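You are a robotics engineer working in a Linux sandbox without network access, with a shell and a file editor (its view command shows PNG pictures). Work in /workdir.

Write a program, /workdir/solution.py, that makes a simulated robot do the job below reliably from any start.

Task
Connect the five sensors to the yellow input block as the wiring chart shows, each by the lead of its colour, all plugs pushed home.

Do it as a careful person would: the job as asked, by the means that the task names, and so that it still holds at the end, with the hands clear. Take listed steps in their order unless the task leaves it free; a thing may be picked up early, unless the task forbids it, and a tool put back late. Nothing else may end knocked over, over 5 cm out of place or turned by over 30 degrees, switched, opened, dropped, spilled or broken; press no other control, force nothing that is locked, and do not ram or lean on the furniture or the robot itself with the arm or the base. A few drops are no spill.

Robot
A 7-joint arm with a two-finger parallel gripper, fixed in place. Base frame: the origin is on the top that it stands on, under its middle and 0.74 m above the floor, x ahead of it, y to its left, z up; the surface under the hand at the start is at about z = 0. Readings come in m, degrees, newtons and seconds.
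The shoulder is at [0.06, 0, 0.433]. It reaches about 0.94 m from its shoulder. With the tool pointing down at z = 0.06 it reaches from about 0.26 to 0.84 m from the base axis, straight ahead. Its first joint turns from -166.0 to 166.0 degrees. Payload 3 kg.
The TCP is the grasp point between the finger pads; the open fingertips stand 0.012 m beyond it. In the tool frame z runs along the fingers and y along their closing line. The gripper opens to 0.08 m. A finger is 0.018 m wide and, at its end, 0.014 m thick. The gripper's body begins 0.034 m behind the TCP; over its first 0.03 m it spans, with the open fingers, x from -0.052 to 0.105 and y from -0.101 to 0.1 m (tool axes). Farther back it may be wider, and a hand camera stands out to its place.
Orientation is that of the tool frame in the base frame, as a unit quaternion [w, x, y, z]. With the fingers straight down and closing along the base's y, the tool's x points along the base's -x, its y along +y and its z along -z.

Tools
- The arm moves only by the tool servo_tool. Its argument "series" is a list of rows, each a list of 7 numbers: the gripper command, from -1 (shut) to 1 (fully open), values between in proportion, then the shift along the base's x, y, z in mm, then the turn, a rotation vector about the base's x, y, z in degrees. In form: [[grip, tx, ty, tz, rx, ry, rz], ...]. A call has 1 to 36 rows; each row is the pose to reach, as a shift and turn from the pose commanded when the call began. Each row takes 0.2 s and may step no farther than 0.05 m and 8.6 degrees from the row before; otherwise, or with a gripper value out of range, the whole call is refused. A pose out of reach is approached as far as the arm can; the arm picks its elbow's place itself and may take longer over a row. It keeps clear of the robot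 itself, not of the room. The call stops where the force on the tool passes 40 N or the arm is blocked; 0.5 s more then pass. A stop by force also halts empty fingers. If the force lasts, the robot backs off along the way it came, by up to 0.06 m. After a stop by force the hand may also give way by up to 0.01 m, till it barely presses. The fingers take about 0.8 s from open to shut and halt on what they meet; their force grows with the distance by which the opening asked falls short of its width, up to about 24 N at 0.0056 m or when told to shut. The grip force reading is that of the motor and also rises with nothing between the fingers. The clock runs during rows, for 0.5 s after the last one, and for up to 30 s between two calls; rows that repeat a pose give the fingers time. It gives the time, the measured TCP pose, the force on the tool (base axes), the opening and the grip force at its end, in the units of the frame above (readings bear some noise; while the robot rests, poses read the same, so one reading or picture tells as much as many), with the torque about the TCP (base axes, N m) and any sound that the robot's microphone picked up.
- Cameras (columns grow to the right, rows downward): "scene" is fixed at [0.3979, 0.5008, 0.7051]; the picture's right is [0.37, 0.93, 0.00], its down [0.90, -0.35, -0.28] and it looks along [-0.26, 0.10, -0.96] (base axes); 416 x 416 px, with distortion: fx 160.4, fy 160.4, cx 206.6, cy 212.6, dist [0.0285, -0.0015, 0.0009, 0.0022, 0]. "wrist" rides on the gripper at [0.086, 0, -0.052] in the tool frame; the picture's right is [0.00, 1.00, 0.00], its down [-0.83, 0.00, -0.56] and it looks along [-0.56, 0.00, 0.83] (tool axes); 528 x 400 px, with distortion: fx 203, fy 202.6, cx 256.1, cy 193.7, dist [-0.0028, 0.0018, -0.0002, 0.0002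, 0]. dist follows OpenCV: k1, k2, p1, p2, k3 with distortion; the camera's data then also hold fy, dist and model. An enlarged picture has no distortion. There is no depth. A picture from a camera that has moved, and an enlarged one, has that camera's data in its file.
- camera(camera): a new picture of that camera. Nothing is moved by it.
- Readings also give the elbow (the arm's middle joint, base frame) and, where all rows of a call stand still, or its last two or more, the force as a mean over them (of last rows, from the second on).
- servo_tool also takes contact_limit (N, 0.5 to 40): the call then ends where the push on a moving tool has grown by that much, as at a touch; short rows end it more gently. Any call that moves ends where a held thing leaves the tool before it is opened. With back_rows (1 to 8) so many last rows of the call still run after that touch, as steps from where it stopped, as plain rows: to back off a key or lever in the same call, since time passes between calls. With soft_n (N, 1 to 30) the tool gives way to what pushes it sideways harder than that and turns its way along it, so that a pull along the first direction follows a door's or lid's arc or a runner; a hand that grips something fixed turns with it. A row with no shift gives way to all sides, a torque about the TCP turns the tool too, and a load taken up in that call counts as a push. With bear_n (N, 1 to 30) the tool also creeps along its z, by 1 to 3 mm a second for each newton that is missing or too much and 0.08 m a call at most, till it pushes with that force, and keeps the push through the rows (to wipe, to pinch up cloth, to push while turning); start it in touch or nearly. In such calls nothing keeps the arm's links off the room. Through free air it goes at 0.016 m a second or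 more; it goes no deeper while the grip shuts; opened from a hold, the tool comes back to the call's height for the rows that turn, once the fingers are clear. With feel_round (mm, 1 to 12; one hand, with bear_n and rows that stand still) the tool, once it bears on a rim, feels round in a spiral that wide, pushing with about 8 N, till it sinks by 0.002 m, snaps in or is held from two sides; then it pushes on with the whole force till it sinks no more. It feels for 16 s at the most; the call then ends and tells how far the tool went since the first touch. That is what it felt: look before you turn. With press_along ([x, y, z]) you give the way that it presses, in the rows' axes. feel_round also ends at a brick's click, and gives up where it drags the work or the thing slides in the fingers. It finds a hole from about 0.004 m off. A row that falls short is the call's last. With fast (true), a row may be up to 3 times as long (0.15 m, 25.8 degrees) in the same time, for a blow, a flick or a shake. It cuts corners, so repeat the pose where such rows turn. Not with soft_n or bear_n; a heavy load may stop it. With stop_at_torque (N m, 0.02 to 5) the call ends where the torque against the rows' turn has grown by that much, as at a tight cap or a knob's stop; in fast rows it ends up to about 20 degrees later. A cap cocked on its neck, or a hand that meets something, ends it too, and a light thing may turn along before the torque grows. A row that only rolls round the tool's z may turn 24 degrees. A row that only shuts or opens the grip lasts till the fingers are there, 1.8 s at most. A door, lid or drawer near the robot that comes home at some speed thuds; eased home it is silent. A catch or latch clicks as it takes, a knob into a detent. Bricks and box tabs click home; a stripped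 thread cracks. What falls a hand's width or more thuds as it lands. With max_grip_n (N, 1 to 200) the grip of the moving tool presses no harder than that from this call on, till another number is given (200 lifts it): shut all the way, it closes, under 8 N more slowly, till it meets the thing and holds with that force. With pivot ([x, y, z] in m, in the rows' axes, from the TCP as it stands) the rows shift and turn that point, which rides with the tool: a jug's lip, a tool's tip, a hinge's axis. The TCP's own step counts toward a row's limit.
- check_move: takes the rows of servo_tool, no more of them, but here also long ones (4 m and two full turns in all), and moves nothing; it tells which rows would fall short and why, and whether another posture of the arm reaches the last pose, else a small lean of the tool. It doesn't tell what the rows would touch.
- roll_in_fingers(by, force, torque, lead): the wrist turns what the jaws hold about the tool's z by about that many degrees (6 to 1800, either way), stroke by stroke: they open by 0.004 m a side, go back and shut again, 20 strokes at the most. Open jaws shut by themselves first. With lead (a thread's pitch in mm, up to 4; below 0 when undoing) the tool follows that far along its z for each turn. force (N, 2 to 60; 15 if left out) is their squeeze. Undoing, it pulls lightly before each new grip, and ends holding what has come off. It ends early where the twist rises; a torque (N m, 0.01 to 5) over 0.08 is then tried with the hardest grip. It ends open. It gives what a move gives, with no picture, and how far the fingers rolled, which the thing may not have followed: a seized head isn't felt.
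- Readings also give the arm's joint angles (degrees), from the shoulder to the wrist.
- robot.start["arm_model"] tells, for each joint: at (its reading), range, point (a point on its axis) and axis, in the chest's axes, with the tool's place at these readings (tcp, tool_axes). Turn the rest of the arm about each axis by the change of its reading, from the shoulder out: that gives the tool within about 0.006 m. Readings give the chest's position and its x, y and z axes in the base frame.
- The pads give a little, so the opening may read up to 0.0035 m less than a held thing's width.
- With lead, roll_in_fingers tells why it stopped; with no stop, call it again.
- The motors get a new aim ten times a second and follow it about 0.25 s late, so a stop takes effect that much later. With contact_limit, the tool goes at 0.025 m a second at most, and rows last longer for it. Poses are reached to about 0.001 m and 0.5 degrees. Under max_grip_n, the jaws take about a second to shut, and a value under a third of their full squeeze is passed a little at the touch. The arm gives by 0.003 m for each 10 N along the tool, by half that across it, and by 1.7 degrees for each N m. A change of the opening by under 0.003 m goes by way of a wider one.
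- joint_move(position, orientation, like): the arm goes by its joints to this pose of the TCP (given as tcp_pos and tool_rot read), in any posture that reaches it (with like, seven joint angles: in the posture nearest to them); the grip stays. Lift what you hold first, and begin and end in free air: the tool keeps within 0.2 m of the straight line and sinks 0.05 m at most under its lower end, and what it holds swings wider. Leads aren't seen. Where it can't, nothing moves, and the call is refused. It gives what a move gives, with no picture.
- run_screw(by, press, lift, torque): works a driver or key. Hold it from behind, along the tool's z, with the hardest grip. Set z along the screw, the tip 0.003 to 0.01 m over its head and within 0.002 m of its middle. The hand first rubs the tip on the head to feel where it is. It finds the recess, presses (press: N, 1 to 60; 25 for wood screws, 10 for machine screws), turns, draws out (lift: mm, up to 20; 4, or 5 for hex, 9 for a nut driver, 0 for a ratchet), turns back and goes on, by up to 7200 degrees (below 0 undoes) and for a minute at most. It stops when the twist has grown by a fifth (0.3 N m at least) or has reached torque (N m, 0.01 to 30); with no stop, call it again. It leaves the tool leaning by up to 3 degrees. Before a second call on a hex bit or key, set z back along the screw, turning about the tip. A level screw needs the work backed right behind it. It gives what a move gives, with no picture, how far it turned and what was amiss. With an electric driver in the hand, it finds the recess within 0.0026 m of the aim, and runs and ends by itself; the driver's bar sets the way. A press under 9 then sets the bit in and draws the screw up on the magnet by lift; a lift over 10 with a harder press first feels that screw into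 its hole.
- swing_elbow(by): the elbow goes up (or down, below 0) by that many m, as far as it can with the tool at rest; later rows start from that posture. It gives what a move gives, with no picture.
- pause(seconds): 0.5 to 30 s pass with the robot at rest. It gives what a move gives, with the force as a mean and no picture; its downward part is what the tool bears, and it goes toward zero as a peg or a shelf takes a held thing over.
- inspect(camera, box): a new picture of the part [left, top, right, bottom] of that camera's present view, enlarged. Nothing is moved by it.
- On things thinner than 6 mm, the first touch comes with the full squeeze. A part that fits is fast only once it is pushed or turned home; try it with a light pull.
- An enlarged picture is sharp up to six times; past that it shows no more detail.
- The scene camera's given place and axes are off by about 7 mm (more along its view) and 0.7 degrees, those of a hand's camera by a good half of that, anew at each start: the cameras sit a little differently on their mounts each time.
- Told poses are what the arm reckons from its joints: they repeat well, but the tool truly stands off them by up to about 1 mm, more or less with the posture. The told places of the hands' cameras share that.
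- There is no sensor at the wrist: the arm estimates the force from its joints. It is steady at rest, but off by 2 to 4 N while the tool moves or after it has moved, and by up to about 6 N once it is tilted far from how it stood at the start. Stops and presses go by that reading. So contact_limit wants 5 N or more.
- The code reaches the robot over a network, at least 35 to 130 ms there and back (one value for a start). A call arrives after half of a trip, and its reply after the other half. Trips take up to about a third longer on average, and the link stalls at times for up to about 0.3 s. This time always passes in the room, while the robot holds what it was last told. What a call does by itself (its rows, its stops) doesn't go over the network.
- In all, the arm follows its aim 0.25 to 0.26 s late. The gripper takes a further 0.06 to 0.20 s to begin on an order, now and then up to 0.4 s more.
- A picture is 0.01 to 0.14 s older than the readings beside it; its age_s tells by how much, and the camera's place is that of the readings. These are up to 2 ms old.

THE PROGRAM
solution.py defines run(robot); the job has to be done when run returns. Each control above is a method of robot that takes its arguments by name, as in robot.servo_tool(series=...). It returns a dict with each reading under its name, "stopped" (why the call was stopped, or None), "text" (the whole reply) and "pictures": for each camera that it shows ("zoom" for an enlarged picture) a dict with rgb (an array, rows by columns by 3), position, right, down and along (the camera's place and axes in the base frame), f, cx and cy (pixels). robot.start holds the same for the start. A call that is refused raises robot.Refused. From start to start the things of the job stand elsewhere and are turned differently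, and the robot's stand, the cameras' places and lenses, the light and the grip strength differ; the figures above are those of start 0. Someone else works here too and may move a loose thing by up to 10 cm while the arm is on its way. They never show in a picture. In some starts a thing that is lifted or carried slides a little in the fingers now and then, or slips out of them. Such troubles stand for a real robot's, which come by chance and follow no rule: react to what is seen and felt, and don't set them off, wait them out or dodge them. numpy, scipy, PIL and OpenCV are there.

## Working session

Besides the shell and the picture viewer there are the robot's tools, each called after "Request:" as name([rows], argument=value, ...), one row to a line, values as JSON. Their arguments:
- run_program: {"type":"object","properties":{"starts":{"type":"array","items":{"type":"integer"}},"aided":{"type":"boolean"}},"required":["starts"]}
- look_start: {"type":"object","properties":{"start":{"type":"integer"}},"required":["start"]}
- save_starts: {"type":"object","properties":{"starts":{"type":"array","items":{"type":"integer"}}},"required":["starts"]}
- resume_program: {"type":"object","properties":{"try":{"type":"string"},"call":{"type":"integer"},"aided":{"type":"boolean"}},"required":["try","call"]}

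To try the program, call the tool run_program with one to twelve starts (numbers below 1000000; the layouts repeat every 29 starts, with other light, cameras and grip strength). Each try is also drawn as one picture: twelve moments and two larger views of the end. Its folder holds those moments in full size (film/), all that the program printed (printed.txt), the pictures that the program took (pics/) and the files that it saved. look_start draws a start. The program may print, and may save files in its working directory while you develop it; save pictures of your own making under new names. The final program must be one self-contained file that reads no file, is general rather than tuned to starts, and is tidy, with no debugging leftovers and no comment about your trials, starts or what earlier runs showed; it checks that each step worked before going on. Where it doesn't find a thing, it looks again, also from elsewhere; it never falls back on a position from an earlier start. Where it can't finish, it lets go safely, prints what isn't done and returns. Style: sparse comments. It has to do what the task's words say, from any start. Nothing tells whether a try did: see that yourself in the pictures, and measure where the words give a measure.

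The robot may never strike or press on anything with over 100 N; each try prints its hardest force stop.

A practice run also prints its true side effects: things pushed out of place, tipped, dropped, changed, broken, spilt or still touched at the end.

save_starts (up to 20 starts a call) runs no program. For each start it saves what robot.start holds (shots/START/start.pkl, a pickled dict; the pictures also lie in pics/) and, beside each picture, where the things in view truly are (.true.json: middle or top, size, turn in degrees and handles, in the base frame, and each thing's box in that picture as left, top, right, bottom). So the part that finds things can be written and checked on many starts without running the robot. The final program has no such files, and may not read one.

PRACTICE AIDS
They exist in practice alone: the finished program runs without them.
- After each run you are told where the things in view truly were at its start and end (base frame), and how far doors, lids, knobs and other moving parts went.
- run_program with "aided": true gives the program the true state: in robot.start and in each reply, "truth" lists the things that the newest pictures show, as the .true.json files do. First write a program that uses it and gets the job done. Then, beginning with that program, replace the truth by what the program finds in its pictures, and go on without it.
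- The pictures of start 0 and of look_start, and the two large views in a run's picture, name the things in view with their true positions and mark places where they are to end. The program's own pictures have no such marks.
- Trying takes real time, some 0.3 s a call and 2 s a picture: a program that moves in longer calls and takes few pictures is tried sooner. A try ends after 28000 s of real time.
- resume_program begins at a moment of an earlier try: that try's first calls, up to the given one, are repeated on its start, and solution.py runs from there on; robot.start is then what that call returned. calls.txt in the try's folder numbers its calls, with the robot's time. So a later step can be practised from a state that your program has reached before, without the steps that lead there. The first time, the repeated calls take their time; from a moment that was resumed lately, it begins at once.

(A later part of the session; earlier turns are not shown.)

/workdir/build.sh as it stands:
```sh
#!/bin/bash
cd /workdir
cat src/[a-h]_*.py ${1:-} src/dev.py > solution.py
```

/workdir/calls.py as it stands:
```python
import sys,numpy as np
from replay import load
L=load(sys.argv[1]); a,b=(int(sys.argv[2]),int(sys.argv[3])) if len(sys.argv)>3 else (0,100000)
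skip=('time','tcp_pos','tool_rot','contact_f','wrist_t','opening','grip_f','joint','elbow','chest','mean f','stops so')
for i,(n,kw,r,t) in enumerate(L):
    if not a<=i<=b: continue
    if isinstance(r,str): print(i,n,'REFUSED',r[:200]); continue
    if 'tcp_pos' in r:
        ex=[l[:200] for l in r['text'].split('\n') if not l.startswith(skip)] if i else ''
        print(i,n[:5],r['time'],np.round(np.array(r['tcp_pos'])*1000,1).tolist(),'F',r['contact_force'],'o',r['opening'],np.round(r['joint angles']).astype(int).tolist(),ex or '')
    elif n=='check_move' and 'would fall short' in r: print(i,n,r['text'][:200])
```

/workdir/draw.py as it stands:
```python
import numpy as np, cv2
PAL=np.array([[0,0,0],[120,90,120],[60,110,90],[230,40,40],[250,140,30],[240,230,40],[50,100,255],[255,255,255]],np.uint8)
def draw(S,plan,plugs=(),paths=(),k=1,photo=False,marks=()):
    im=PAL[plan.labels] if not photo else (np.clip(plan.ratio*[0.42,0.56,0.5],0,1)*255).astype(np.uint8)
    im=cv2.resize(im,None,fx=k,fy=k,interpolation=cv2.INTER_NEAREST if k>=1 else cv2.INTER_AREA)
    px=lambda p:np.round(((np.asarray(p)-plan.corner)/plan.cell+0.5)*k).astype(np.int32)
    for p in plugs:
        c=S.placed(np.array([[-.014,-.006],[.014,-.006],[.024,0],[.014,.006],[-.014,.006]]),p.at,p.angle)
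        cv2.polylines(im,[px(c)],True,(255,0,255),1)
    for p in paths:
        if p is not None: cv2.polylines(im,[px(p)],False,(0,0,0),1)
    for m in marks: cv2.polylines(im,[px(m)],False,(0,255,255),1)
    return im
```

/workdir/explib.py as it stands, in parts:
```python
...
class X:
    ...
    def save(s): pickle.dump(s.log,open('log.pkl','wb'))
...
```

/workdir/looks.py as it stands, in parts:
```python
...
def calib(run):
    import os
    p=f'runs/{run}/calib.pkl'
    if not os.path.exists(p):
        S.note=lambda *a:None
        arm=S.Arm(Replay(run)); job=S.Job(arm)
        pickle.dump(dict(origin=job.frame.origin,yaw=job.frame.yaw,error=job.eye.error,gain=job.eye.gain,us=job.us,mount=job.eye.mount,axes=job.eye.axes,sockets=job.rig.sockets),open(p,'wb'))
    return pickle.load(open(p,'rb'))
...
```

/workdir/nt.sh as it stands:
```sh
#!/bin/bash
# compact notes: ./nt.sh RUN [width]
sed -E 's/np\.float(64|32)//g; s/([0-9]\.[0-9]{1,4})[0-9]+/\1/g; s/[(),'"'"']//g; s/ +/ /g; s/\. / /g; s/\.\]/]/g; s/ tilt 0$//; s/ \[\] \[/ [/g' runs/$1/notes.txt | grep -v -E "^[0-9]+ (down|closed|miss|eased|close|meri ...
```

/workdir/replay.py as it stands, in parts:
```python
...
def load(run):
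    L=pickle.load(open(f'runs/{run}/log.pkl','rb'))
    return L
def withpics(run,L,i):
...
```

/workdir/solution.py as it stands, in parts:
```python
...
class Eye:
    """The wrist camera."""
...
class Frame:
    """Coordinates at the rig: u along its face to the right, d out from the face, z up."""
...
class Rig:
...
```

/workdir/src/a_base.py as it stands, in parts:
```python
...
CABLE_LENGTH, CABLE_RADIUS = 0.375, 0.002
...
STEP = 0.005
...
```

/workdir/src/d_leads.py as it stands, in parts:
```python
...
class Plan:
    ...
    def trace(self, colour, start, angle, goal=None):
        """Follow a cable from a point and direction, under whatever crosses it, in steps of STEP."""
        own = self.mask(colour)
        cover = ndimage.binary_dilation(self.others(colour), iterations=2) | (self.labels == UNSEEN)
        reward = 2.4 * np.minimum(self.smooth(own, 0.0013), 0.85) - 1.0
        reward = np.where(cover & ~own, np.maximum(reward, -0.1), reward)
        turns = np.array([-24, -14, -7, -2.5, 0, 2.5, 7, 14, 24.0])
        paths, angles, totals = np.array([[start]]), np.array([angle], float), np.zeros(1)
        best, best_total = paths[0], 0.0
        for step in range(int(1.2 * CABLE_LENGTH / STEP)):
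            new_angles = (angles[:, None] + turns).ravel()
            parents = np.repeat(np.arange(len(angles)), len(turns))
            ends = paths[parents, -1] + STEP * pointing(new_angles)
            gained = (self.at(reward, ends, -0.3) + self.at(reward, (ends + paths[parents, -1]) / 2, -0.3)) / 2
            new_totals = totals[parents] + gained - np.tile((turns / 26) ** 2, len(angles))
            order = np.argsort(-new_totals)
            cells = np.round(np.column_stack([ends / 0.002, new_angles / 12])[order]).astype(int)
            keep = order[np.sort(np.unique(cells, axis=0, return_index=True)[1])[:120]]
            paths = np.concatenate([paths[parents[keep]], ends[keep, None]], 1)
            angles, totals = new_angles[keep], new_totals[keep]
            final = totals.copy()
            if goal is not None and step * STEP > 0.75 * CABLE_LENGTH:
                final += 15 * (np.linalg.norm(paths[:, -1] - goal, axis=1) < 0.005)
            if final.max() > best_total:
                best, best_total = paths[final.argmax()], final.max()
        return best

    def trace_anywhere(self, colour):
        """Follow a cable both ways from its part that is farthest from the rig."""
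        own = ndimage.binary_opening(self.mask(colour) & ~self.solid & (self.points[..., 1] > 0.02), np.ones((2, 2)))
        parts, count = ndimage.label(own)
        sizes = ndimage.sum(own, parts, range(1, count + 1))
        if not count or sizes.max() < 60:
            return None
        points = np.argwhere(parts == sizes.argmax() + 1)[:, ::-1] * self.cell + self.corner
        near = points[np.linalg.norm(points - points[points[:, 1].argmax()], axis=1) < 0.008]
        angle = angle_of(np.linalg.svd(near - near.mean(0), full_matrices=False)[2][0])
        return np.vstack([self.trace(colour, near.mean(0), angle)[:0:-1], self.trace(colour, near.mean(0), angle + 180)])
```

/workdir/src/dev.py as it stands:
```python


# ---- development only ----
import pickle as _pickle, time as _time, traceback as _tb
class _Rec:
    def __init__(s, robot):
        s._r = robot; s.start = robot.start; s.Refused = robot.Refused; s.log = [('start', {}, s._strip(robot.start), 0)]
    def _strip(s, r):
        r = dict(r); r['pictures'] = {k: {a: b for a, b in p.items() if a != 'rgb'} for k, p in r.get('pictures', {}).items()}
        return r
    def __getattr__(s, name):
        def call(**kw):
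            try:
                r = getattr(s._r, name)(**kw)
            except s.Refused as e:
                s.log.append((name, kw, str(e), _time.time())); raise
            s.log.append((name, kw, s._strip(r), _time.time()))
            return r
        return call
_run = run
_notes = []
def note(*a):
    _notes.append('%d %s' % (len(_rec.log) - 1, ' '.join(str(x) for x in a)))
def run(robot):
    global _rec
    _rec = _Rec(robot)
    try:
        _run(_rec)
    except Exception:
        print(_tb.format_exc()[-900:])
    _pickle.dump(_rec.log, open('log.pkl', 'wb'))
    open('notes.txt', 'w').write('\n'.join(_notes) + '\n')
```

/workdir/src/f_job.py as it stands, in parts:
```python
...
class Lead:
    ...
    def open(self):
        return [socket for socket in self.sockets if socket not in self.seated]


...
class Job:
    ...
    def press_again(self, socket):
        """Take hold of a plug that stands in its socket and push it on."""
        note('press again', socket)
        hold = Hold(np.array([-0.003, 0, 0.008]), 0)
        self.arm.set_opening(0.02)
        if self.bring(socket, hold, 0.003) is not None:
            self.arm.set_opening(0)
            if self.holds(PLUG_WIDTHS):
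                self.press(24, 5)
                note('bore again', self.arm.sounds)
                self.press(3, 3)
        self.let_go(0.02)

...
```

```bash
cd /workdir && python3 - <<'E'
def sub(f,a,b,n=1):
    s=open(f).read(); assert s.count(a)==n,(f,a,s.count(a)); open(f,'w').write(s.replace(a,b))
sub('src/d_leads.py',"for step in range(int(1.2 * CABLE_LENGTH / STEP)):","for step in range(int((1.02 if goal is None else 1.2) * CABLE_LENGTH / STEP)):")
sub('src/d_leads.py',"        return np.vstack([self.trace(colour, near.mean(0), angle)[:0:-1], self.trace(colour, near.mean(0), angle + 180)])",
"""        path = np.vstack([self.trace(colour, near.mean(0), angle)[:0:-1], self.trace(colour, near.mean(0), angle + 180)])
        excess = max(len(path) - int(CABLE_LENGTH / STEP), 0) // 2  # where it ran on over the plugs
        return path[excess:len(path) - excess]""")
E
./build.sh; python3 tmp/dry2.py 021_start11 242; grep -n "def calib" -A25 looks.py; ls tmp/*.py; cat src/z_collect.py
```

```text
    look [('w', [], [])]
    choices [(np.float64(-21.9), 'w', False)]
    DRAG white 38 [-28. 291.] [-49. 409.] 0.0 14.5
6:def calib(run):
7-    import os
8-    p=f'runs/{run}/calib.pkl'
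9-    if not os.path.exists(p):
10-        S.note=lambda *a:None
11-        arm=S.Arm(Replay(run)); job=S.Job(arm)
12-        pickle.dump(dict(origin=job.frame.origin,yaw=job.frame.yaw,error=job.eye.error,gain=job.eye.gain,us=job.us,mount=job.eye.mount,axes=job.eye.axes,sockets=job.rig.sockets),open(p,'wb'))
13-    return pickle.load(open(p,'rb'))
14-def view(run,L,i,c):
15-    p=withpics(run,L,i)['pictures']['zoom']
16-    j=i
17-    while isinstance(L[j][2],str) or 'tcp_pos' not in L[j][2]: j-=1
18-    return S.View(p,np.array(L[j][2]['tcp_pos'])+c['axes']@c['mount']@S.camera_axes(p),c['error'])
19-def plan_at(run,L,i,c,n=4):
20-    return S.Plan([view(run,L,k,c) for k in range(i-n+1,i+1)],S.Frame(c['origin'],c['yaw']),c['gain'],(-0.44,0.46),(-0.12,0.44))
21-if __name__=='__main__':
22-    run=sys.argv[1]; L=load(run); c=calib(run)
23-    want=[int(x) for x in sys.argv[2:]]
24-    ims=[]
25-    for i in want:
26-        plan=plan_at(run,L,i,c)
27-        ims.append(label(draw(S,plan,photo=True)[90:520,130:770],i))
28-    sheet(ims,n=2)
tmp/cal.py
tmp/ch.py
tmp/ch2.py
tmp/d11.py
tmp/dry.py
tmp/dry2.py
tmp/exp.py
tmp/fk.py
tmp/hues.py
tmp/ih.py
tmp/inhand.py
tmp/jm.py
tmp/lab.py
tmp/pl.py
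tmp/room.py
tmp/scn.py
tmp/seat.py
tmp/seat2.py
tmp/tops.py
def run(robot):
    arm = Arm(robot); eye = Eye(arm)
    rig = survey(arm, eye)
    f = rig.frame
    print(np.round(f.origin*1000,1), round(f.yaw,2), np.round(f.local(rig.sockets[[0,4,5,9]])*1000,1).tolist(), np.round(eye.error*1000,1))
    print(learn_wiring(arm, eye, rig), eye.gain)
    arm.move(*eye.tool_place(f.point(0, 0.17, 0.38), (f.yaw, -20, 0)),hold=1)
    eye.look(f.box((-0.36,0.04),(0.0,0.38),(0,)))
    eye.look(f.box((-0.04,0.36),(0.0,0.38),(0,)))
```

```bash
cd /workdir && cat > res.py <<'E'
"""python3 res.py RUN [extra.py]: solution.py that resumes with that run's calibration"""
import sys,subprocess
from looks import *
run=sys.argv[1]; c=calib(run); st=withpics(run,load(run),0); p=st['pictures']['wrist']
A=lambda x:'np.array(%r)'%np.asarray(x).tolist()
code=f'''
def _eye(self, arm):
    self.arm=arm; self.size=np.array([528,400]); self.f={p['f']!r}; self.centre=np.array([{p['cx']!r},{p['cy']!r}])
    self.mount={A(c['mount'])}; self.axes={A(c['axes'])}; self.error={A(c['error'])}; self.gain={A(c['gain'])}.astype(np.float32)
Eye.__init__=_eye
def survey(arm, eye):
    arm.grip=float(np.clip(arm.opening/0.04-1,-1,1)) if arm.opening>0.013 else -1.0
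    return Rig(Frame({A(c['origin'])},{float(c['yaw'])}),{A(c['sockets'])},None)
def learn_wiring(*a):
    return {{'red':(0,6),'orange':(4,8),'yellow':(1,7),'blue':(2,9),'white':(3,5)}}
'''
if len(sys.argv)>2: code+=open(sys.argv[2]).read()
open('tmp/res_part.py','w').write(code)
subprocess.run(['./build.sh','tmp/res_part.py'])
E
python3 res.py 021_start6; tail -5 runs/021_start6/calls.txt; grep -n -E "^(24[0-9]|25[0-9]) " runs/021_start6/calls.txt
```

```text
264 334.1 s inspect
265 334.1 s inspect
266 334.2 s inspect
267 334.3 s inspect
268 337.2 s servo_tool
240:240 309.6 s inspect
241:241 309.6 s inspect
242:242 311.3 s check_move
243:243 313.4 s servo_tool
244:244 313.5 s inspect
245:245 314.9 s servo_tool
246:246 316.5 s servo_tool
247:247 317.4 s servo_tool
248:248 320.4 s servo_tool
249:249 321.6 s servo_tool
250:250 322.5 s servo_tool
251:251 323.5 s servo_tool
252:252 324.8 s servo_tool
253:253 327.1 s servo_tool
254:254 327.2 s inspect
255:255 327.2 s inspect
256:256 327.3 s inspect
257:257 327.4 s inspect
258:258 330.3 s servo_tool
259:259 330.4 s inspect
```

Request:
resume_program(try="021_start6", call=253)

```text
start 6: the program ran to its end; ended at 447 s after 96 calls; force stops 0; side effects: none; picture: runs/023_start6/film.png
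truly, at the start (base frame, m): red lead middle [0.624, -0.041, 0.002]; red plug middle [0.568, 0.061, 0.006], turned 18.0 degrees; red plug middle [0.608, 0.074, 0.006], turned 18.0 degrees; yellow lead middle [0.337, -0.121, 0.002]; yellow plug middle [0.33, -0.005, 0.006], turned -7.0 degrees; yellow plug middle [0.395, -0.016, 0.006], turned -19.0 degrees; blue lead middle [0.727, -0.067, 0.002]; blue plug middle [0.673, 0.035, 0.006], turned 18.0 degrees; blue plug middle [0.713, 0.048, 0.006], turned 18.0 degrees; white lead middle [0.44, -0.069, 0.003]; white plug middle [0.47, 0.036, 0.006], turned -29.0 degrees; white plug middle [0.509, 0.029, 0.006], turned -28.0 degrees; orange lead middle [0.387, -0.029, 0.004]; orange plug middle [0.375, 0.087, 0.006], turned -4.0 degrees; orange plug middle [0.416, 0.082, 0.006], turned -6.0 degrees; wiring chart middle [0.5, 0.282, 0.145], turned 0.0 degrees
truly, at the end (base frame, m): red lead middle [0.443, 0.061, 0.021]; red plug middle [0.295, 0.136, 0.045], turned 0.0 degrees; red plug middle [0.59, 0.136, 0.045], turned 0.0 degrees; yellow lead middle [0.482, 0.057, 0.024]; yellow plug middle [0.34, 0.136, 0.045], turned 0.0 degrees; yellow plug middle [0.625, 0.136, 0.045], turned 0.0 degrees; blue lead middle [0.54, 0.067, 0.027]; blue plug middle [0.385, 0.136, 0.045], turned 0.0 degrees; blue plug middle [0.695, 0.136, 0.045], turned 0.0 degrees; white lead middle [0.489, 0.028, 0.02]; white plug middle [0.43, 0.136, 0.044], turned 0.0 degrees; white plug middle [0.555, 0.136, 0.045], turned 0.0 degrees; orange lead middle [0.572, 0.053, 0.039]; orange plug middle [0.66, 0.136, 0.045], turned -180.0 degrees; orange plug middle [0.475, 0.136, 0.045], turned -180.0 degrees; wiring chart middle [0.5, 0.282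, 0.145], turned 0.0 degrees
All five leads are connected and all ten plugs are home.
setbacks [0.0, 0.5, 0.0, 0.0, 0.0]
```

```bash
cd /workdir && ./nt.sh 023_start6; python3 -c "
from PIL import Image
im=Image.open('runs/023_start6/film.png'); w,h=im.size; im.crop((0,int(h*0.6),w,h)).save('tmp/a.png')"
```

```text
5 look [o [-114 210 22 -96 212 6]]
6 drag orange index 24 [-45 335] 41 to [-67 296] lift 0.1 merit 10.3
21 look [o [-137 173 34 -103 152 5]]
22 pick orange [-103 152] 5 turn 0 gap 0.004
25 regrasp turn 0 gap 0.00
28 hang [-124 193] spot [214 190] socket 4 side 1
48 look [o [4] [179 218 -91]]
49 pick orange [179 218] -91 turn 0 gap 0.00
52 regrasp turn 0 gap 0.00
71 look []
73 gaps [1.1 1.2 1.3 2.3 1.3]
75 gaps [1 1.2 1.1 1.3 1.2]
75 press again 3
80 bore again [snap]
90 look []
92 gaps [0.7 0.7 0.8 1.4 0.8]
94 gaps [0.8 1 1 1.1 0.9]
```

View /workdir/tmp/a.png

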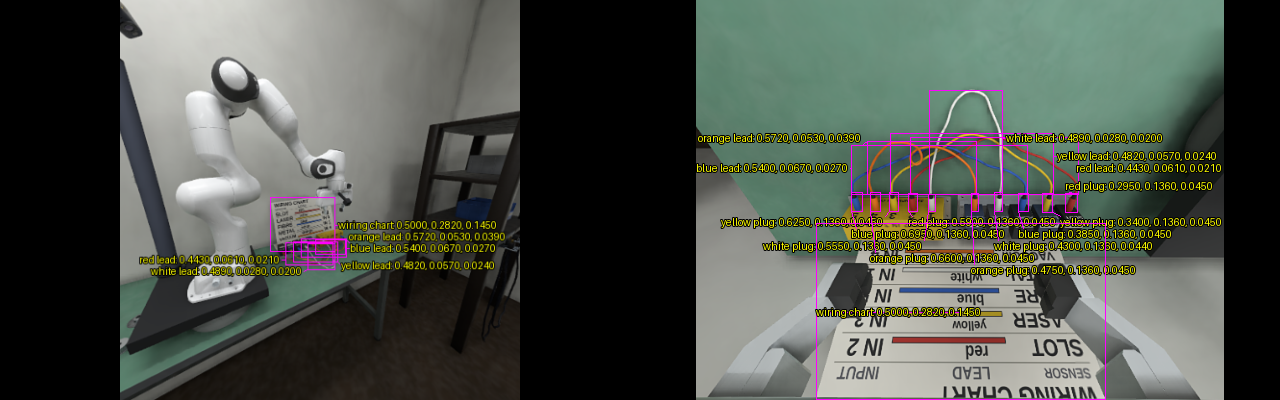

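```bash
cd /workdir && python3 calls.py 023_start6 75 84; grep -h -E "gaps|again" runs/021_*/notes.txt runs/018_*/notes.txt | cut -d' ' -f2- | paste - - | head -40; ./nt.sh 021_start6 | sed -n 1,3p >/dev/null; grep -E "^(20[0-9]|21[0-9]) " runs/021_start6/notes.txt | cut -c1-150
```

```text
76 servo 424.4 [627.5, 115.6, 148.0] F [0.0, 0.4, -0.1] o 0.02 [-27, 40, 37, 117, -42, 36, -51] 
78 servo 427.6 [431.2, 129.6, 52.9] F [0.6, 1.0, 0.4] o 0.02 [-10, 38, 15, 141, -76, 9, -12] 
79 servo 428.6 [431.1, 129.6, 52.9] F [0.5, 1.1, 0.8] o 0.0108 [-10, 38, 15, 141, -76, 9, -12] 
80 servo 430.3 [431.0, 130.0, 53.2] F [-2.2, -23.3, 4.4] o 0.0108 [-9, 37, 16, 141, -75, 10, -12] 
81 servo 431.7 [431.0, 129.8, 53.0] F [0.9, -1.9, 0.9] o 0.0108 [-9, 38, 15, 141, -76, 10, -12] 
82 servo 432.6 [431.2, 132.4, 53.1] F [1.4, 1.1, 0.6] o 0.0197 [-9, 38, 15, 141, -75, 10, -12] 
83 servo 433.6 [431.4, 131.8, 74.9] F [0.9, 0.5, -0.3] o 0.0197 [-12, 34, 19, 144, -70, 11, -17] 
84 servo 434.6 [431.4, 131.7, 75.0] F [1.0, 0.6, -0.2] o 0.0448 [-12, 34, 19, 144, -70, 11, -17] 
gaps [ 0.8 -0.1  0.2  0.5  0.2]	gaps [0.1 0.1 0.2 0.3 0.2]
gaps [ 0.2 -0.5 -0.3 -0.4 -0.3]	gaps [ 0.   0.  -0.2  0.1 -0.2]
gaps [0.6 0.4 0.3 0.4 1. ]	gaps [ 0.3  0.6  0.3 -0.4  0.2]
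gaps [0.3 0.3 0.2 1.3 0.1]	gaps [ 0.2  0.1  0.   0.  -0.1]
gaps [-0.1 -0.1 -0.2  1.1  0. ]	gaps [0.5 0.5 0.5 0.4 0.3]
press again 3	bore again ['snap']
gaps [-0.1 -0.1 -0.2  0.9  0.1]	gaps [0.6 0.7 0.6 0.5 0.4]
gaps [-0.1 -0.1  0.1  0.   0. ]	gaps [ 0.2  0.2  0.1  0.2 -0.1]
gaps [-0.1 -0.4  0.   0.5  0.5]	gaps [0.6 0.6 0.5 0.6 0.6]
gaps [ 0.7 -0.2 -0.1 -0.1 -0.1]	gaps [ 0.1  0.2  0.   0.  -0.1]
gaps [0.1 0.  0.1 0.  0.2]	gaps [0.3 0.3 0.3 0.4 0.1]
gaps [ 0.   0.2 -0.2  0.3  0.4]	gaps [-0.2  0.  -0.2 -0.1 -0.4]
gaps [ 0.  -0.5  0.1 -0.3 -0.4]	gaps [ 0.3  0.7 -0.2  0.2 -0.1]
gaps [0.7 0.3 0.2 0.4 0.2]	gaps [0.6 1.  0.7 0.9 0.7]
gaps [0.5 1.2 0.6 0.7 0.5]	gaps [0.7 0.6 0.5 0.5 0.4]
gaps [0.1 0.  0.2 0.1 1.1]	gaps [0.3 0.1 0.  0.1 0.1]
204 carry to 3 roll 0
206 pushed [] [-0.2  3.4 -1.3] [-1.4 -7.6 -3.1] 0.0105
207 bore ['snap'] [-0.   1.  -1.1] [ -5.3 -24.3   3.2] 0.0105
217 look [('o', [], [(-120, 78, 10), (-142, 91, 65)]), ('w', [3], [(189, 201, -92)])]
217 choices [(np.float64(14.8), 'w', True), (np.float64(6.6), 'w', False), (np.float64(-18.9), 'o', False)]
218 pick white [189. 201.] -92 turn 0 gap 0.002 tilt 0
```

```bash
cd /workdir && sed -i "s/        note('press again', socket)/        note('press again', socket, self.arm.sounds.clear())/" src/f_job.py && ./build.sh && cp -r src old/src4
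```

```text
(no output)
```

Request:
run_program(starts=[30,38,41,44,46,48,49,51,53,54,55,56])

```text
start 30: the program ran to its end; ended at 466 s after 358 calls; force stops 0; side effects: none; picture: runs/024_start30/film.png
truly, at the start (base frame, m): red lead middle [0.452, 0.408, 0.005]; red plug middle [0.35, 0.437, 0.006], turned 56.0 degrees; red plug middle [0.348, 0.471, 0.006], turned 66.0 degrees; yellow lead middle [0.251, 0.119, 0.002]; yellow plug middle [0.201, 0.224, 0.006], turned 15.0 degrees; yellow plug middle [0.242, 0.235, 0.006], turned 15.0 degrees; blue lead middle [0.482, 0.435, 0.002]; blue plug middle [0.398, 0.516, 0.006], turned 41.0 degrees; blue plug middle [0.432, 0.539, 0.006], turned 36.0 degrees; white lead middle [0.397, 0.289, 0.002]; white plug middle [0.304, 0.357, 0.006], turned 43.0 degrees; white plug middle [0.334, 0.386, 0.006], turned 43.0 degrees; orange lead middle [0.329, 0.268, 0.002]; orange plug middle [0.226, 0.32, 0.006], turned 52.0 degrees; orange plug middle [0.251, 0.354, 0.006], turned 52.0 degrees; wiring chart middle [0.166, 0.575, 0.145], turned 45.0 degrees
truly, at the end (base frame, m): red lead middle [0.27, 0.355, 0.022]; red plug middle [0.113, 0.305, 0.045], turned 45.0 degrees; red plug middle [0.321, 0.513, 0.045], turned 45.0 degrees; yellow lead middle [0.301, 0.382, 0.022]; yellow plug middle [0.144, 0.336, 0.045], turned 45.0 degrees; yellow plug middle [0.346, 0.538, 0.044], turned 44.0 degrees; blue lead middle [0.335, 0.428, 0.028]; blue plug middle [0.176, 0.368, 0.045], turned 45.0 degrees; blue plug middle [0.395, 0.587, 0.045], turned 45.0 degrees; white lead middle [0.328, 0.367, 0.021]; white plug middle [0.208, 0.4, 0.045], turned 45.0 degrees; white plug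 middle [0.296, 0.488, 0.045], turned 45.0 degrees; orange lead middle [0.377, 0.423, 0.024]; orange plug middle [0.24, 0.432, 0.045], turned 45.0 degrees; orange plug middle [0.371, 0.563, 0.045], turned 45.0 degrees; wiring chart middle [0.166, 0.575, 0.145], turned 45.0 degrees
All five leads are connected and all ten plugs are home.
setbacks [0.0, 0.5, 0.0, 2.5, 0.5]

start 38: the program ran to its end; ended at 435 s after 328 calls; force stops 0; side effects: none; picture: runs/024_start38/film.png
truly, at the start (base frame, m): red lead middle [0.611, -0.012, 0.002]; red plug middle [0.578, 0.099, 0.006], turned 6.0 degrees; red plug middle [0.62, 0.104, 0.006], turned 6.0 degrees; yellow lead middle [0.339, -0.007, 0.002]; yellow plug middle [0.315, 0.106, 0.006], turned 1.0 degrees; yellow plug middle [0.357, 0.107, 0.006], turned 1.0 degrees; blue lead middle [0.689, -0.011, 0.002]; blue plug middle [0.653, 0.099, 0.006], turned 8.0 degrees; blue plug middle [0.695, 0.104, 0.006], turned 8.0 degrees; white lead middle [0.543, 0.014, 0.002]; white plug middle [0.496, 0.12, 0.006], turned 13.0 degrees; white plug middle [0.537, 0.13, 0.006], turned 13.0 degrees; orange lead middle [0.463, 0.004, 0.002]; orange plug middle [0.402, 0.102, 0.006], turned 21.0 degrees; orange plug middle [0.441, 0.118, 0.006], turned 21.0 degrees; wiring chart middle [0.5, 0.332, 0.145], turned 0.0 degrees
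truly, at the end (base frame, m): red lead middle [0.443, 0.109, 0.025]; red plug middle [0.295, 0.186, 0.045], turned 0.0 degrees; red plug middle [0.59, 0.186, 0.045], turned 0.0 degrees; yellow lead middle [0.483, 0.107, 0.022]; yellow plug middle [0.34, 0.186, 0.045], turned 0.0 degrees; yellow plug middle [0.625, 0.186, 0.045], turned -1.0 degrees; blue lead middle [0.541, 0.119, 0.023]; blue plug middle [0.385, 0.186, 0.045], turned 1.0 degrees; blue plug middle [0.695, 0.186, 0.045], turned 0.0 degrees; white lead middle [0.491, 0.077, 0.022]; white plug middle [0.43, 0.186, 0.045], turned 0.0 degrees; white plug middle [0.555, 0.186, 0.045], turned 0.0 degrees; orange lead middle [0.567, 0.084, 0.022]; orange plug middle [0.475, 0.186, 0.045], turned 0.0 degrees; orange plug middle [0.66, 0.186, 0.045], turned 0.0 degrees; wiring chart middle [0.5, 0.332, 0.145], turned 0.0 degrees
All five leads are connected and all ten plugs are home.
setbacks [0.5, 0.5, 0.0, 0.0, 0.5]

start 41: the program ran to its end; ended at 578 s after 447 calls; force stops 0; side effects: none; picture: runs/024_start41/film.png
truly, at the start (base frame, m): red lead middle [0.546, 0.012, 0.002]; red plug middle [0.519, 0.124, 0.006], turned 3.0 degrees; red plug middle [0.561, 0.127, 0.006], turned 3.0 degrees; yellow lead middle [0.204, -0.008, 0.002]; blue lead middle [0.606, 0.02, 0.002]; blue plug middle [0.599, 0.136, 0.006], turned -7.0 degrees; blue plug middle [0.64, 0.131, 0.006], turned -7.0 degrees; white lead middle [0.496, -0.021, 0.004]; white plug middle [0.439, 0.084, 0.006], turned 20.0 degrees; white plug middle [0.489, 0.093, 0.006], turned 15.0 degrees; orange lead middle [0.409, 0.011, 0.002]; orange plug middle [0.353, 0.112, 0.006], turned 13.0 degrees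; orange plug middle [0.398, 0.126, 0.006], turned 19.0 degrees; wiring chart middle [0.45, 0.332, 0.145], turned 0.0 degrees
truly, at the end (base frame, m): red lead middle [0.393, 0.109, 0.022]; red plug middle [0.246, 0.185, 0.045], turned 2.0 degrees; red plug middle [0.54, 0.186, 0.045], turned 0.0 degrees; yellow lead middle [0.433, 0.107, 0.022]; yellow plug middle [0.29, 0.186, 0.045], turned 0.0 degrees; yellow plug middle [0.575, 0.186, 0.045], turned 0.0 degrees; blue lead middle [0.49, 0.118, 0.024]; blue plug middle [0.335, 0.186, 0.045], turned 1.0 degrees; blue plug middle [0.645, 0.186, 0.045], turned 0.0 degrees; white lead middle [0.441, 0.078, 0.02]; white plug middle [0.38, 0.186, 0.045], turned 0.0 degrees; white plug middle [0.505, 0.186, 0.045], turned 0.0 degrees; orange lead middle [0.515, 0.083, 0.024]; orange plug middle [0.425, 0.186, 0.045], turned 0.0 degrees; orange plug middle [0.61, 0.186, 0.045], turned 0.0 degrees; wiring chart middle [0.45, 0.332, 0.145], turned 0.0 degrees
All five leads are connected and all ten plugs are home.
setbacks [3.0, 0.5, 2.5, 0.0, 1.5]

start 44: the program ran to its end; ended at 473 s after 353 calls; force stops 0; side effects: none; picture: runs/024_start44/film.png
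truly, at the start (base frame, m): red lead middle [0.528, -0.011, 0.002]; red plug middle [0.503, 0.102, 0.006], turned 2.0 degrees; red plug middle [0.545, 0.104, 0.006], turned 2.0 degrees; yellow lead middle [0.294, -0.026, 0.002]; yellow plug middle [0.248, 0.08, 0.006], turned 13.0 degrees; yellow plug middle [0.289, 0.09, 0.006], turned 13.0 degrees; blue lead middle [0.759, 0.005, 0.002]; blue plug middle [0.687, 0.095, 0.006], turned 29.0 degrees; blue plug middle [0.723, 0.115, 0.006], turned 29.0 degrees; white lead middle [0.468, -0.072, 0.002]; white plug middle [0.426, 0.037, 0.006], turned 10.0 degrees; white plug middle [0.468, 0.044, 0.006], turned 10.0 degrees; orange lead middle [0.397, -0.053, 0.002]; orange plug middle [0.34, 0.047, 0.006], turned 19.0 degrees; orange plug middle [0.379, 0.061, 0.006], turned 19.0 degrees
truly, at the end (base frame, m): red lead middle [0.392, 0.058, 0.024]; red plug middle [0.245, 0.136, 0.045], turned 1.0 degrees; red plug middle [0.54, 0.136, 0.045], turned -1.0 degrees; yellow lead middle [0.434, 0.057, 0.022]; yellow plug middle [0.29, 0.136, 0.045], turned 1.0 degrees; yellow plug middle [0.575, 0.136, 0.045], turned 0.0 degrees; blue lead middle [0.49, 0.068, 0.025]; blue plug middle [0.335, 0.136, 0.045], turned 0.0 degrees; blue plug middle [0.645, 0.136, 0.045], turned 0.0 degrees; white lead middle [0.443, 0.028, 0.021]; white plug middle [0.38, 0.136, 0.045], turned 0.0 degrees; white plug middle [0.505, 0.136, 0.045], turned 0.0 degrees; orange lead middle [0.515, 0.033, 0.025]; orange plug middle [0.425, 0.136, 0.045], turned 0.0 degrees; orange plug middle [0.61, 0.136, 0.045], turned 0.0 degrees; wiring chart middle [0.449, 0.283, 0.145], turned 0.0 degrees
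All five leads are connected and all ten plugs are home.
setbacks [0.5, 1.0, 0.0, 0.0, 0.5]

start 46: the program ran to its end; ended at 422 s after 313 calls; force stops 0; side effects: none; picture: runs/024_start46/film.png
truly, at the start (base frame, m): red lead middle [0.651, -0.068, 0.002]; red plug middle [0.61, 0.041, 0.006], turned 12.0 degrees; red plug middle [0.65, 0.048, 0.006], turned 9.0 degrees; yellow lead middle [0.357, -0.072, 0.002]; yellow plug middle [0.323, 0.039, 0.006], turned 7.0 degrees; yellow plug middle [0.365, 0.043, 0.006], turned 4.0 degrees; blue lead middle [0.696, -0.028, 0.004]; blue plug middle [0.724, 0.083, 0.006], turned -23.0 degrees; blue plug middle [0.756, 0.07, 0.006], turned -25.0 degrees; white lead middle [0.558, -0.085, 0.002]; white plug middle [0.532, 0.028, 0.006], turned 2.0 degrees; white plug middle [0.574, 0.03, 0.006], turned 2.0 degrees; orange lead middle [0.407, -0.083, 0.004]; orange plug middle [0.428, 0.03, 0.006], turned -17.0 degrees; orange plug middle [0.464, 0.016, 0.006], turned -20.0 degrees
truly, at the end (base frame, m): red lead middle [0.493, 0.058, 0.026]; red plug middle [0.345, 0.136, 0.045], turned 0.0 degrees; red plug middle [0.64, 0.136, 0.045], turned 0.0 degrees; yellow lead middle [0.533, 0.056, 0.025]; yellow plug middle [0.39, 0.136, 0.045], turned 0.0 degrees; yellow plug middle [0.675, 0.136, 0.045], turned 0.0 degrees; blue lead middle [0.59, 0.068, 0.025]; blue plug middle [0.435, 0.136, 0.045], turned 0.0 degrees; blue plug middle [0.745, 0.136, 0.045], turned 0.0 degrees; white lead middle [0.541, 0.027, 0.022]; white plug middle [0.48, 0.136, 0.045], turned 0.0 degrees; white plug middle [0.605, 0.136, 0.045], turned 0.0 degrees; orange lead middle [0.616, 0.035,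 0.02]; orange plug middle [0.525, 0.136, 0.045], turned 0.0 degrees; orange plug middle [0.71, 0.136, 0.045], turned 0.0 degrees; wiring chart middle [0.55, 0.282, 0.145], turned 0.0 degrees
All five leads are connected and all ten plugs are home.
setbacks [0.5, 0.0, 0.0, 0.0, 0.5]

start 48: the program ran to its end; ended at 493 s after 372 calls; force stops 0; side effects: none; picture: runs/024_start48/film.png
truly, at the start (base frame, m): red lead middle [0.53, -0.025, 0.005]; red plug middle [0.492, 0.078, 0.007], turned -155.0 degrees; red plug middle [0.525, 0.09, 0.006], turned 180.0 degrees; yellow lead middle [0.348, -0.011, 0.004]; yellow plug middle [0.263, 0.068, 0.006], turned 31.0 degrees; yellow plug middle [0.298, 0.093, 0.006], turned 39.0 degrees; blue lead middle [0.614, 0.011, 0.002]; blue plug middle [0.619, 0.126, 0.006], turned -13.0 degrees; blue plug middle [0.66, 0.117, 0.006], turned -13.0 degrees; white lead middle [0.456, 0.013, 0.002]; white plug middle [0.428, 0.126, 0.006], turned 3.0 degrees; white plug middle [0.47, 0.128, 0.006], turned 3.0 degrees; orange lead middle [0.347, -0.03, 0.005]; orange plug middle [0.355, 0.085, 0.007], turned -15.0 degrees; orange plug middle [0.397, 0.074, 0.006], turned -13.0 degrees; wiring chart middle [0.45, 0.332, 0.145], turned 0.0 degrees
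truly, at the end (base frame, m): red lead middle [0.395, 0.109, 0.028]; red plug middle [0.54, 0.186, 0.045], turned 180.0 degrees; red plug middle [0.245, 0.186, 0.045], turned 180.0 degrees; yellow lead middle [0.433, 0.105, 0.026]; yellow plug middle [0.29, 0.186, 0.045], turned 0.0 degrees; yellow plug middle [0.575, 0.186, 0.045], turned 0.0 degrees; blue lead middle [0.489, 0.118, 0.024]; blue plug middle [0.335, 0.186, 0.045], turned 0.0 degrees; blue plug middle [0.645, 0.186, 0.045], turned -1.0 degrees; white lead middle [0.44, 0.077, 0.023]; white plug middle [0.38, 0.186, 0.045], turned 0.0 degrees; white plug middle [0.505, 0.186, 0.045], turned -1.0 degrees; orange lead middle [0.517, 0.084, 0.021]; orange plug middle [0.425, 0.186, 0.045], turned 1.0 degrees; orange plug middle [0.61, 0.186, 0.045], turned 0.0 degrees; wiring chart middle [0.45, 0.332, 0.145], turned 0.0 degrees
All five leads are connected and all ten plugs are home.
setbacks [1.0, 0.0, 2.5, 0.0, 0.5]

start 49: the program ran to its end; ended at 265 s after 215 calls; force stops 0; side effects: none; picture: runs/024_start49/film.png
truly, at the start (base frame, m): red lead middle [0.461, 0.363, 0.002]; red plug middle [0.367, 0.431, 0.006], turned 43.0 degrees; red plug middle [0.398, 0.46, 0.006], turned 43.0 degrees; yellow lead middle [0.29, 0.161, 0.002]; yellow plug middle [0.186, 0.211, 0.006], turned 54.0 degrees; yellow plug middle [0.211, 0.245, 0.006], turned 54.0 degrees; blue lead middle [0.54, 0.468, 0.002]; blue plug middle [0.429, 0.501, 0.006], turned 63.0 degrees; blue plug middle [0.448, 0.538, 0.006], turned 63.0 degrees; white lead middle [0.359, 0.257, 0.005]; white plug middle [0.305, 0.362, 0.006], turned 19.0 degrees; white plug middle [0.345, 0.371,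 0.006], turned 18.0 degrees; orange lead middle [0.338, 0.251, 0.003]; orange plug middle [0.231, 0.296, 0.006], turned 57.0 degrees; orange plug middle [0.255, 0.331, 0.006], turned 58.0 degrees
truly, at the end (base frame, m): red lead middle [0.271, 0.353, 0.028]; red plug middle [0.113, 0.305, 0.045], turned 45.0 degrees; red plug middle [0.321, 0.513, 0.045], turned 45.0 degrees; yellow lead middle [0.303, 0.381, 0.027]; yellow plug middle [0.145, 0.336, 0.046], turned 46.0 degrees; yellow plug middle [0.346, 0.538, 0.045], turned 45.0 degrees; blue lead middle [0.334, 0.429, 0.025]; blue plug middle [0.176, 0.368, 0.045], turned 45.0 degrees; blue plug middle [0.396, 0.587, 0.045], turned 45.0 degrees; white lead middle [0.36, 0.258, 0.005]; white plug middle [0.306, 0.362, 0.006], turned 23.0 degrees; white plug middle [0.344, 0.371, 0.006], turned 18.0 degrees; orange lead middle [0.34, 0.254, 0.003]; orange plug middle [0.232, 0.297, 0.006], turned 63.0 degrees; orange plug middle [0.255, 0.331, 0.006], turned 58.0 degrees; wiring chart middle [0.155, 0.553, 0.145], turned 45.0 degrees
Not done: the orange lead is not home in sensor 5 from the left.
Not done: the orange lead is not home in input 4 from the left.
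Not done: the white lead is not home in sensor 4 from the left.
Not done: the white lead is not home in input 1 from the left.
setbacks [0.5, 0.0, 0.0, 0.0, 0.0]

start 51: the program ran to its end; ended at 433 s after 324 calls; force stops 0; side effects: none; picture: runs/024_start51/film.png
truly, at the start (base frame, m): red lead middle [0.44, 0.403, 0.002]; red plug middle [0.342, 0.465, 0.006], turned 47.0 degrees; red plug middle [0.371, 0.496, 0.006], turned 47.0 degrees; yellow lead middle [0.29, 0.209, 0.002]; blue lead middle [0.559, 0.515, 0.002]; blue plug middle [0.451, 0.557, 0.006], turned 59.0 degrees; blue plug middle [0.473, 0.593, 0.006], turned 59.0 degrees; white lead middle [0.424, 0.312, 0.002]; white plug middle [0.319, 0.36, 0.006], turned 55.0 degrees; white plug middle [0.344, 0.395, 0.006], turned 55.0 degrees; orange lead middle [0.375, 0.255, 0.002]; orange plug middle [0.285, 0.326, 0.006], turned 62.0 degrees
truly, at the end (base frame, m): red lead middle [0.272, 0.354, 0.027]; red plug middle [0.113, 0.304, 0.045], turned 45.0 degrees; red plug middle [0.321, 0.513, 0.045], turned 45.0 degrees; yellow lead middle [0.301, 0.381, 0.022]; yellow plug middle [0.145, 0.336, 0.045], turned 45.0 degrees; yellow plug middle [0.346, 0.538, 0.045], turned 45.0 degrees; blue lead middle [0.334, 0.429, 0.024]; blue plug middle [0.177, 0.368, 0.045], turned 46.0 degrees; blue plug middle [0.396, 0.587, 0.045], turned 45.0 degrees; white lead middle [0.328, 0.367, 0.022]; white plug middle [0.208, 0.4, 0.045], turned 46.0 degrees; white plug middle [0.297, 0.488, 0.045], turned 45.0 degrees; orange lead middle [0.376, 0.424, 0.02]; orange plug middle [0.24, 0.432, 0.045], turned 45.0 degrees; orange plug middle [0.371, 0.563, 0.045],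 turned 45.0 degrees; wiring chart middle [0.158, 0.566, 0.145], turned 45.0 degrees
All five leads are connected and all ten plugs are home.
setbacks [0.5, 0.0, 0.0, 0.0, 0.5]

start 53: the program ran to its end; ended at 430 s after 313 calls; force stops 0; side effects: none; picture: runs/024_start53/film.png
truly, at the start (base frame, m): red lead middle [0.599, 0.019, 0.004]; red plug middle [0.568, 0.127, 0.006], turned 7.0 degrees; red plug middle [0.604, 0.137, 0.006], turned 6.0 degrees; yellow lead middle [0.376, -0.104, 0.001]; yellow plug middle [0.324, 0.001, 0.006], turned 19.0 degrees; yellow plug middle [0.364, 0.008, 0.006], turned 16.0 degrees; blue lead middle [0.721, -0.015, 0.002]; blue plug middle [0.679, 0.093, 0.006], turned 11.0 degrees; blue plug middle [0.72, 0.101, 0.006], turned 11.0 degrees; white lead middle [0.546, 0.006, 0.002]; white plug middle [0.477, 0.099, 0.006], turned 27.0 degrees; white plug middle [0.515, 0.117, 0.006], turned 21.0 degrees; orange lead middle [0.415, -0.03, 0.002]; orange plug middle [0.396, 0.083, 0.006], turned 1.0 degrees; orange plug middle [0.439, 0.085, 0.006], turned -2.0 degrees; wiring chart middle [0.508, 0.334, 0.145], turned 1.0 degrees
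truly, at the end (base frame, m): red lead middle [0.443, 0.108, 0.027]; red plug middle [0.295, 0.186, 0.045], turned 0.0 degrees; red plug middle [0.59, 0.186, 0.045], turned 0.0 degrees; yellow lead middle [0.483, 0.107, 0.023]; yellow plug middle [0.34, 0.186, 0.045], turned 0.0 degrees; yellow plug middle [0.625, 0.186, 0.045], turned 0.0 degrees; blue lead middle [0.54, 0.118, 0.024]; blue plug middle [0.385, 0.186, 0.045], turned 0.0 degrees; blue plug middle [0.695, 0.186, 0.045], turned 0.0 degrees; white lead middle [0.49, 0.077, 0.023]; white plug middle [0.43, 0.186, 0.045], turned 0.0 degrees; white plug middle [0.555, 0.186, 0.045], turned 0.0 degrees; orange lead middle [0.568, 0.084, 0.021]; orange plug middle [0.475, 0.186, 0.045], turned 0.0 degrees; orange plug middle [0.66, 0.186, 0.045], turned 0.0 degrees; wiring chart middle [0.508, 0.334, 0.145], turned 1.0 degrees
All five leads are connected and all ten plugs are home.
setbacks [0.5, 0.0, 0.0, 0.0, 0.5]

start 54: the program ran to its end; ended at 399 s after 319 calls; force stops 0; side effects: none; picture: runs/024_start54/film.png
truly, at the start (base frame, m): red lead middle [0.533, -0.08, 0.002]; red plug middle [0.561, 0.033, 0.006], turned -25.0 degrees; red plug middle [0.6, 0.015, 0.006], turned -25.0 degrees; yellow lead middle [0.295, -0.117, 0.002]; yellow plug middle [0.315, -0.003, 0.006], turned -21.0 degrees; yellow plug middle [0.354, -0.018, 0.006], turned -21.0 degrees; blue lead middle [0.647, -0.055, 0.002]; blue plug middle [0.691, 0.052, 0.006], turned -33.0 degrees; blue plug middle [0.726, 0.029, 0.006], turned -33.0 degrees; white lead middle [0.456, -0.116, 0.003]; white plug middle [0.483, -0.004, 0.006], turned -19.0 degrees; white plug middle [0.514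, -0.016, 0.006], turned -22.0 degrees; orange lead middle [0.411, -0.09, 0.004]; orange plug middle [0.397, 0.022, 0.006], turned 1.0 degrees; orange plug middle [0.431, 0.024, 0.006], turned -1.0 degrees; wiring chart middle [0.485, 0.232, 0.145], turned 1.0 degrees
truly, at the end (base frame, m): red lead middle [0.442, 0.007, 0.022]; red plug middle [0.296, 0.086, 0.045], turned 3.0 degrees; red plug middle [0.589, 0.086, 0.045], turned -3.0 degrees; yellow lead middle [0.48, 0.004, 0.023]; yellow plug middle [0.341, 0.085, 0.045], turned 4.0 degrees; yellow plug middle [0.624, 0.085, 0.045], turned -4.0 degrees; blue lead middle [0.54, 0.015, 0.03]; blue plug middle [0.385, 0.086, 0.045], turned 1.0 degrees; blue plug middle [0.695, 0.086, 0.045], turned 0.0 degrees; white lead middle [0.414, -0.033, 0.003]; white plug middle [0.517, 0.016, 0.006], turned -53.0 degrees; white plug middle [0.523, -0.017, 0.006], turned -62.0 degrees; orange lead middle [0.566, -0.017, 0.023]; orange plug middle [0.475, 0.086, 0.045], turned 0.0 degrees; orange plug middle [0.66, 0.086, 0.045], turned 0.0 degrees; wiring chart middle [0.485, 0.232, 0.145], turned 1.0 degrees
Not done: the white lead is not home in sensor 4 from the left.
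Not done: the white lead is not home in input 1 from the left.
setbacks [0.0, 1.0, 1.0, 0.5, 0.0]

start 55: the program ran to its end; ended at 428 s after 329 calls; force stops 0; side effects: none; picture: runs/024_start55/film.png
truly, at the start (base frame, m): red lead middle [0.645, -0.123, 0.002]; red plug middle [0.605, -0.013, 0.006], turned 9.0 degrees; red plug middle [0.647, -0.007, 0.006], turned 9.0 degrees; yellow lead middle [0.35, -0.163, 0.002]; yellow plug middle [0.37, -0.049, 0.006], turned -21.0 degrees; yellow plug middle [0.414, -0.066, 0.006], turned -20.0 degrees; blue lead middle [0.753, -0.097, 0.002]; blue plug middle [0.756, 0.018, 0.006], turned -12.0 degrees; blue plug middle [0.798, 0.01, 0.006], turned -12.0 degrees; white lead middle [0.584, -0.062, 0.002]; white plug middle [0.534, 0.033, 0.006], turned 33.0 degrees; white plug middle [0.569, 0.056, 0.006], turned 33.0 degrees; orange lead middle [0.421, -0.09, 0.003]; orange plug middle [0.434, 0.021, 0.006], turned -22.0 degrees; orange plug middle [0.477, 0.016, 0.006], turned -20.0 degrees; wiring chart middle [0.55, 0.232, 0.145], turned 0.0 degrees
truly, at the end (base frame, m): red lead middle [0.492, 0.01, 0.023]; red plug middle [0.345, 0.086, 0.045], turned 0.0 degrees; red plug middle [0.64, 0.086, 0.045], turned 0.0 degrees; yellow lead middle [0.533, 0.007, 0.023]; yellow plug middle [0.39, 0.086, 0.045], turned 0.0 degrees; yellow plug middle [0.675, 0.086, 0.045], turned 0.0 degrees; blue lead middle [0.59, 0.018, 0.025]; blue plug middle [0.435, 0.086, 0.045], turned 0.0 degrees; blue plug middle [0.745, 0.086, 0.045], turned 0.0 degrees; white lead middle [0.524, -0.02, 0.022]; white plug middle [0.48, 0.086, 0.045], turned 0.0 degrees; white plug middle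 [0.605, 0.086, 0.045], turned 0.0 degrees; orange lead middle [0.617, -0.016, 0.022]; orange plug middle [0.525, 0.086, 0.045], turned 0.0 degrees; orange plug middle [0.71, 0.086, 0.045], turned 0.0 degrees; wiring chart middle [0.55, 0.232, 0.145], turned 0.0 degrees
All five leads are connected and all ten plugs are home.
setbacks [0.5, 0.5, 0.0, 0.0, 0.5]

start 56: the program ran to its end; ended at 409 s after 370 calls; force stops 0; side effects: none; picture: runs/024_start56/film.png
truly, at the start (base frame, m): red lead middle [0.503, 0.013, 0.002]; red plug middle [0.519, 0.129, 0.006], turned -18.0 degrees; red plug middle [0.558, 0.112, 0.006], turned -13.0 degrees; yellow lead middle [0.177, 0.038, 0.002]; blue lead middle [0.659, 0.023, 0.002]; blue plug middle [0.606, 0.125, 0.006], turned 17.0 degrees; blue plug middle [0.646, 0.138, 0.006], turned 17.0 degrees; white lead middle [0.481, -0.02, 0.005]; white plug middle [0.436, 0.09, 0.006], turned 16.0 degrees; white plug middle [0.478, 0.092, 0.007], turned 17.0 degrees; orange lead middle [0.351, 0.012, 0.002]; orange plug middle [0.318, 0.123, 0.006], turned 6.0 degrees; orange plug middle [0.36, 0.128, 0.006], turned 6.0 degrees; wiring chart middle [0.461, 0.334, 0.145], turned 0.0 degrees
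truly, at the end (base frame, m): red lead middle [0.394, 0.107, 0.029]; red plug middle [0.245, 0.185, 0.045], turned 0.0 degrees; red plug middle [0.54, 0.186, 0.045], turned 0.0 degrees; yellow lead middle [0.177, 0.038, 0.002]; yellow plug middle [0.202, 0.151, 0.006], turned -23.0 degrees; yellow plug middle [0.241, 0.134, 0.006], turned -23.0 degrees; blue lead middle [0.49, 0.118, 0.025]; blue plug middle [0.335, 0.186, 0.045], turned 0.0 degrees; blue plug middle [0.645, 0.186, 0.045], turned 0.0 degrees; white lead middle [0.44, 0.078, 0.019]; white plug middle [0.38, 0.186, 0.045], turned 0.0 degrees; white plug middle [0.505, 0.186, 0.045], turned 0.0 degrees; orange lead middle [0.515, 0.083, 0.023]; orange plug middle [0.425, 0.186, 0.045], turned 0.0 degrees; orange plug middle [0.61, 0.186, 0.045], turned 0.0 degrees; wiring chart middle [0.461, 0.334, 0.145], turned 0.0 degrees
Not done: the yellow lead is not home in sensor 2 from the left.
Not done: the yellow lead is not home in input 3 from the left.
setbacks [0.5, 2.5, 0.0, 0.0, 0.0]
```

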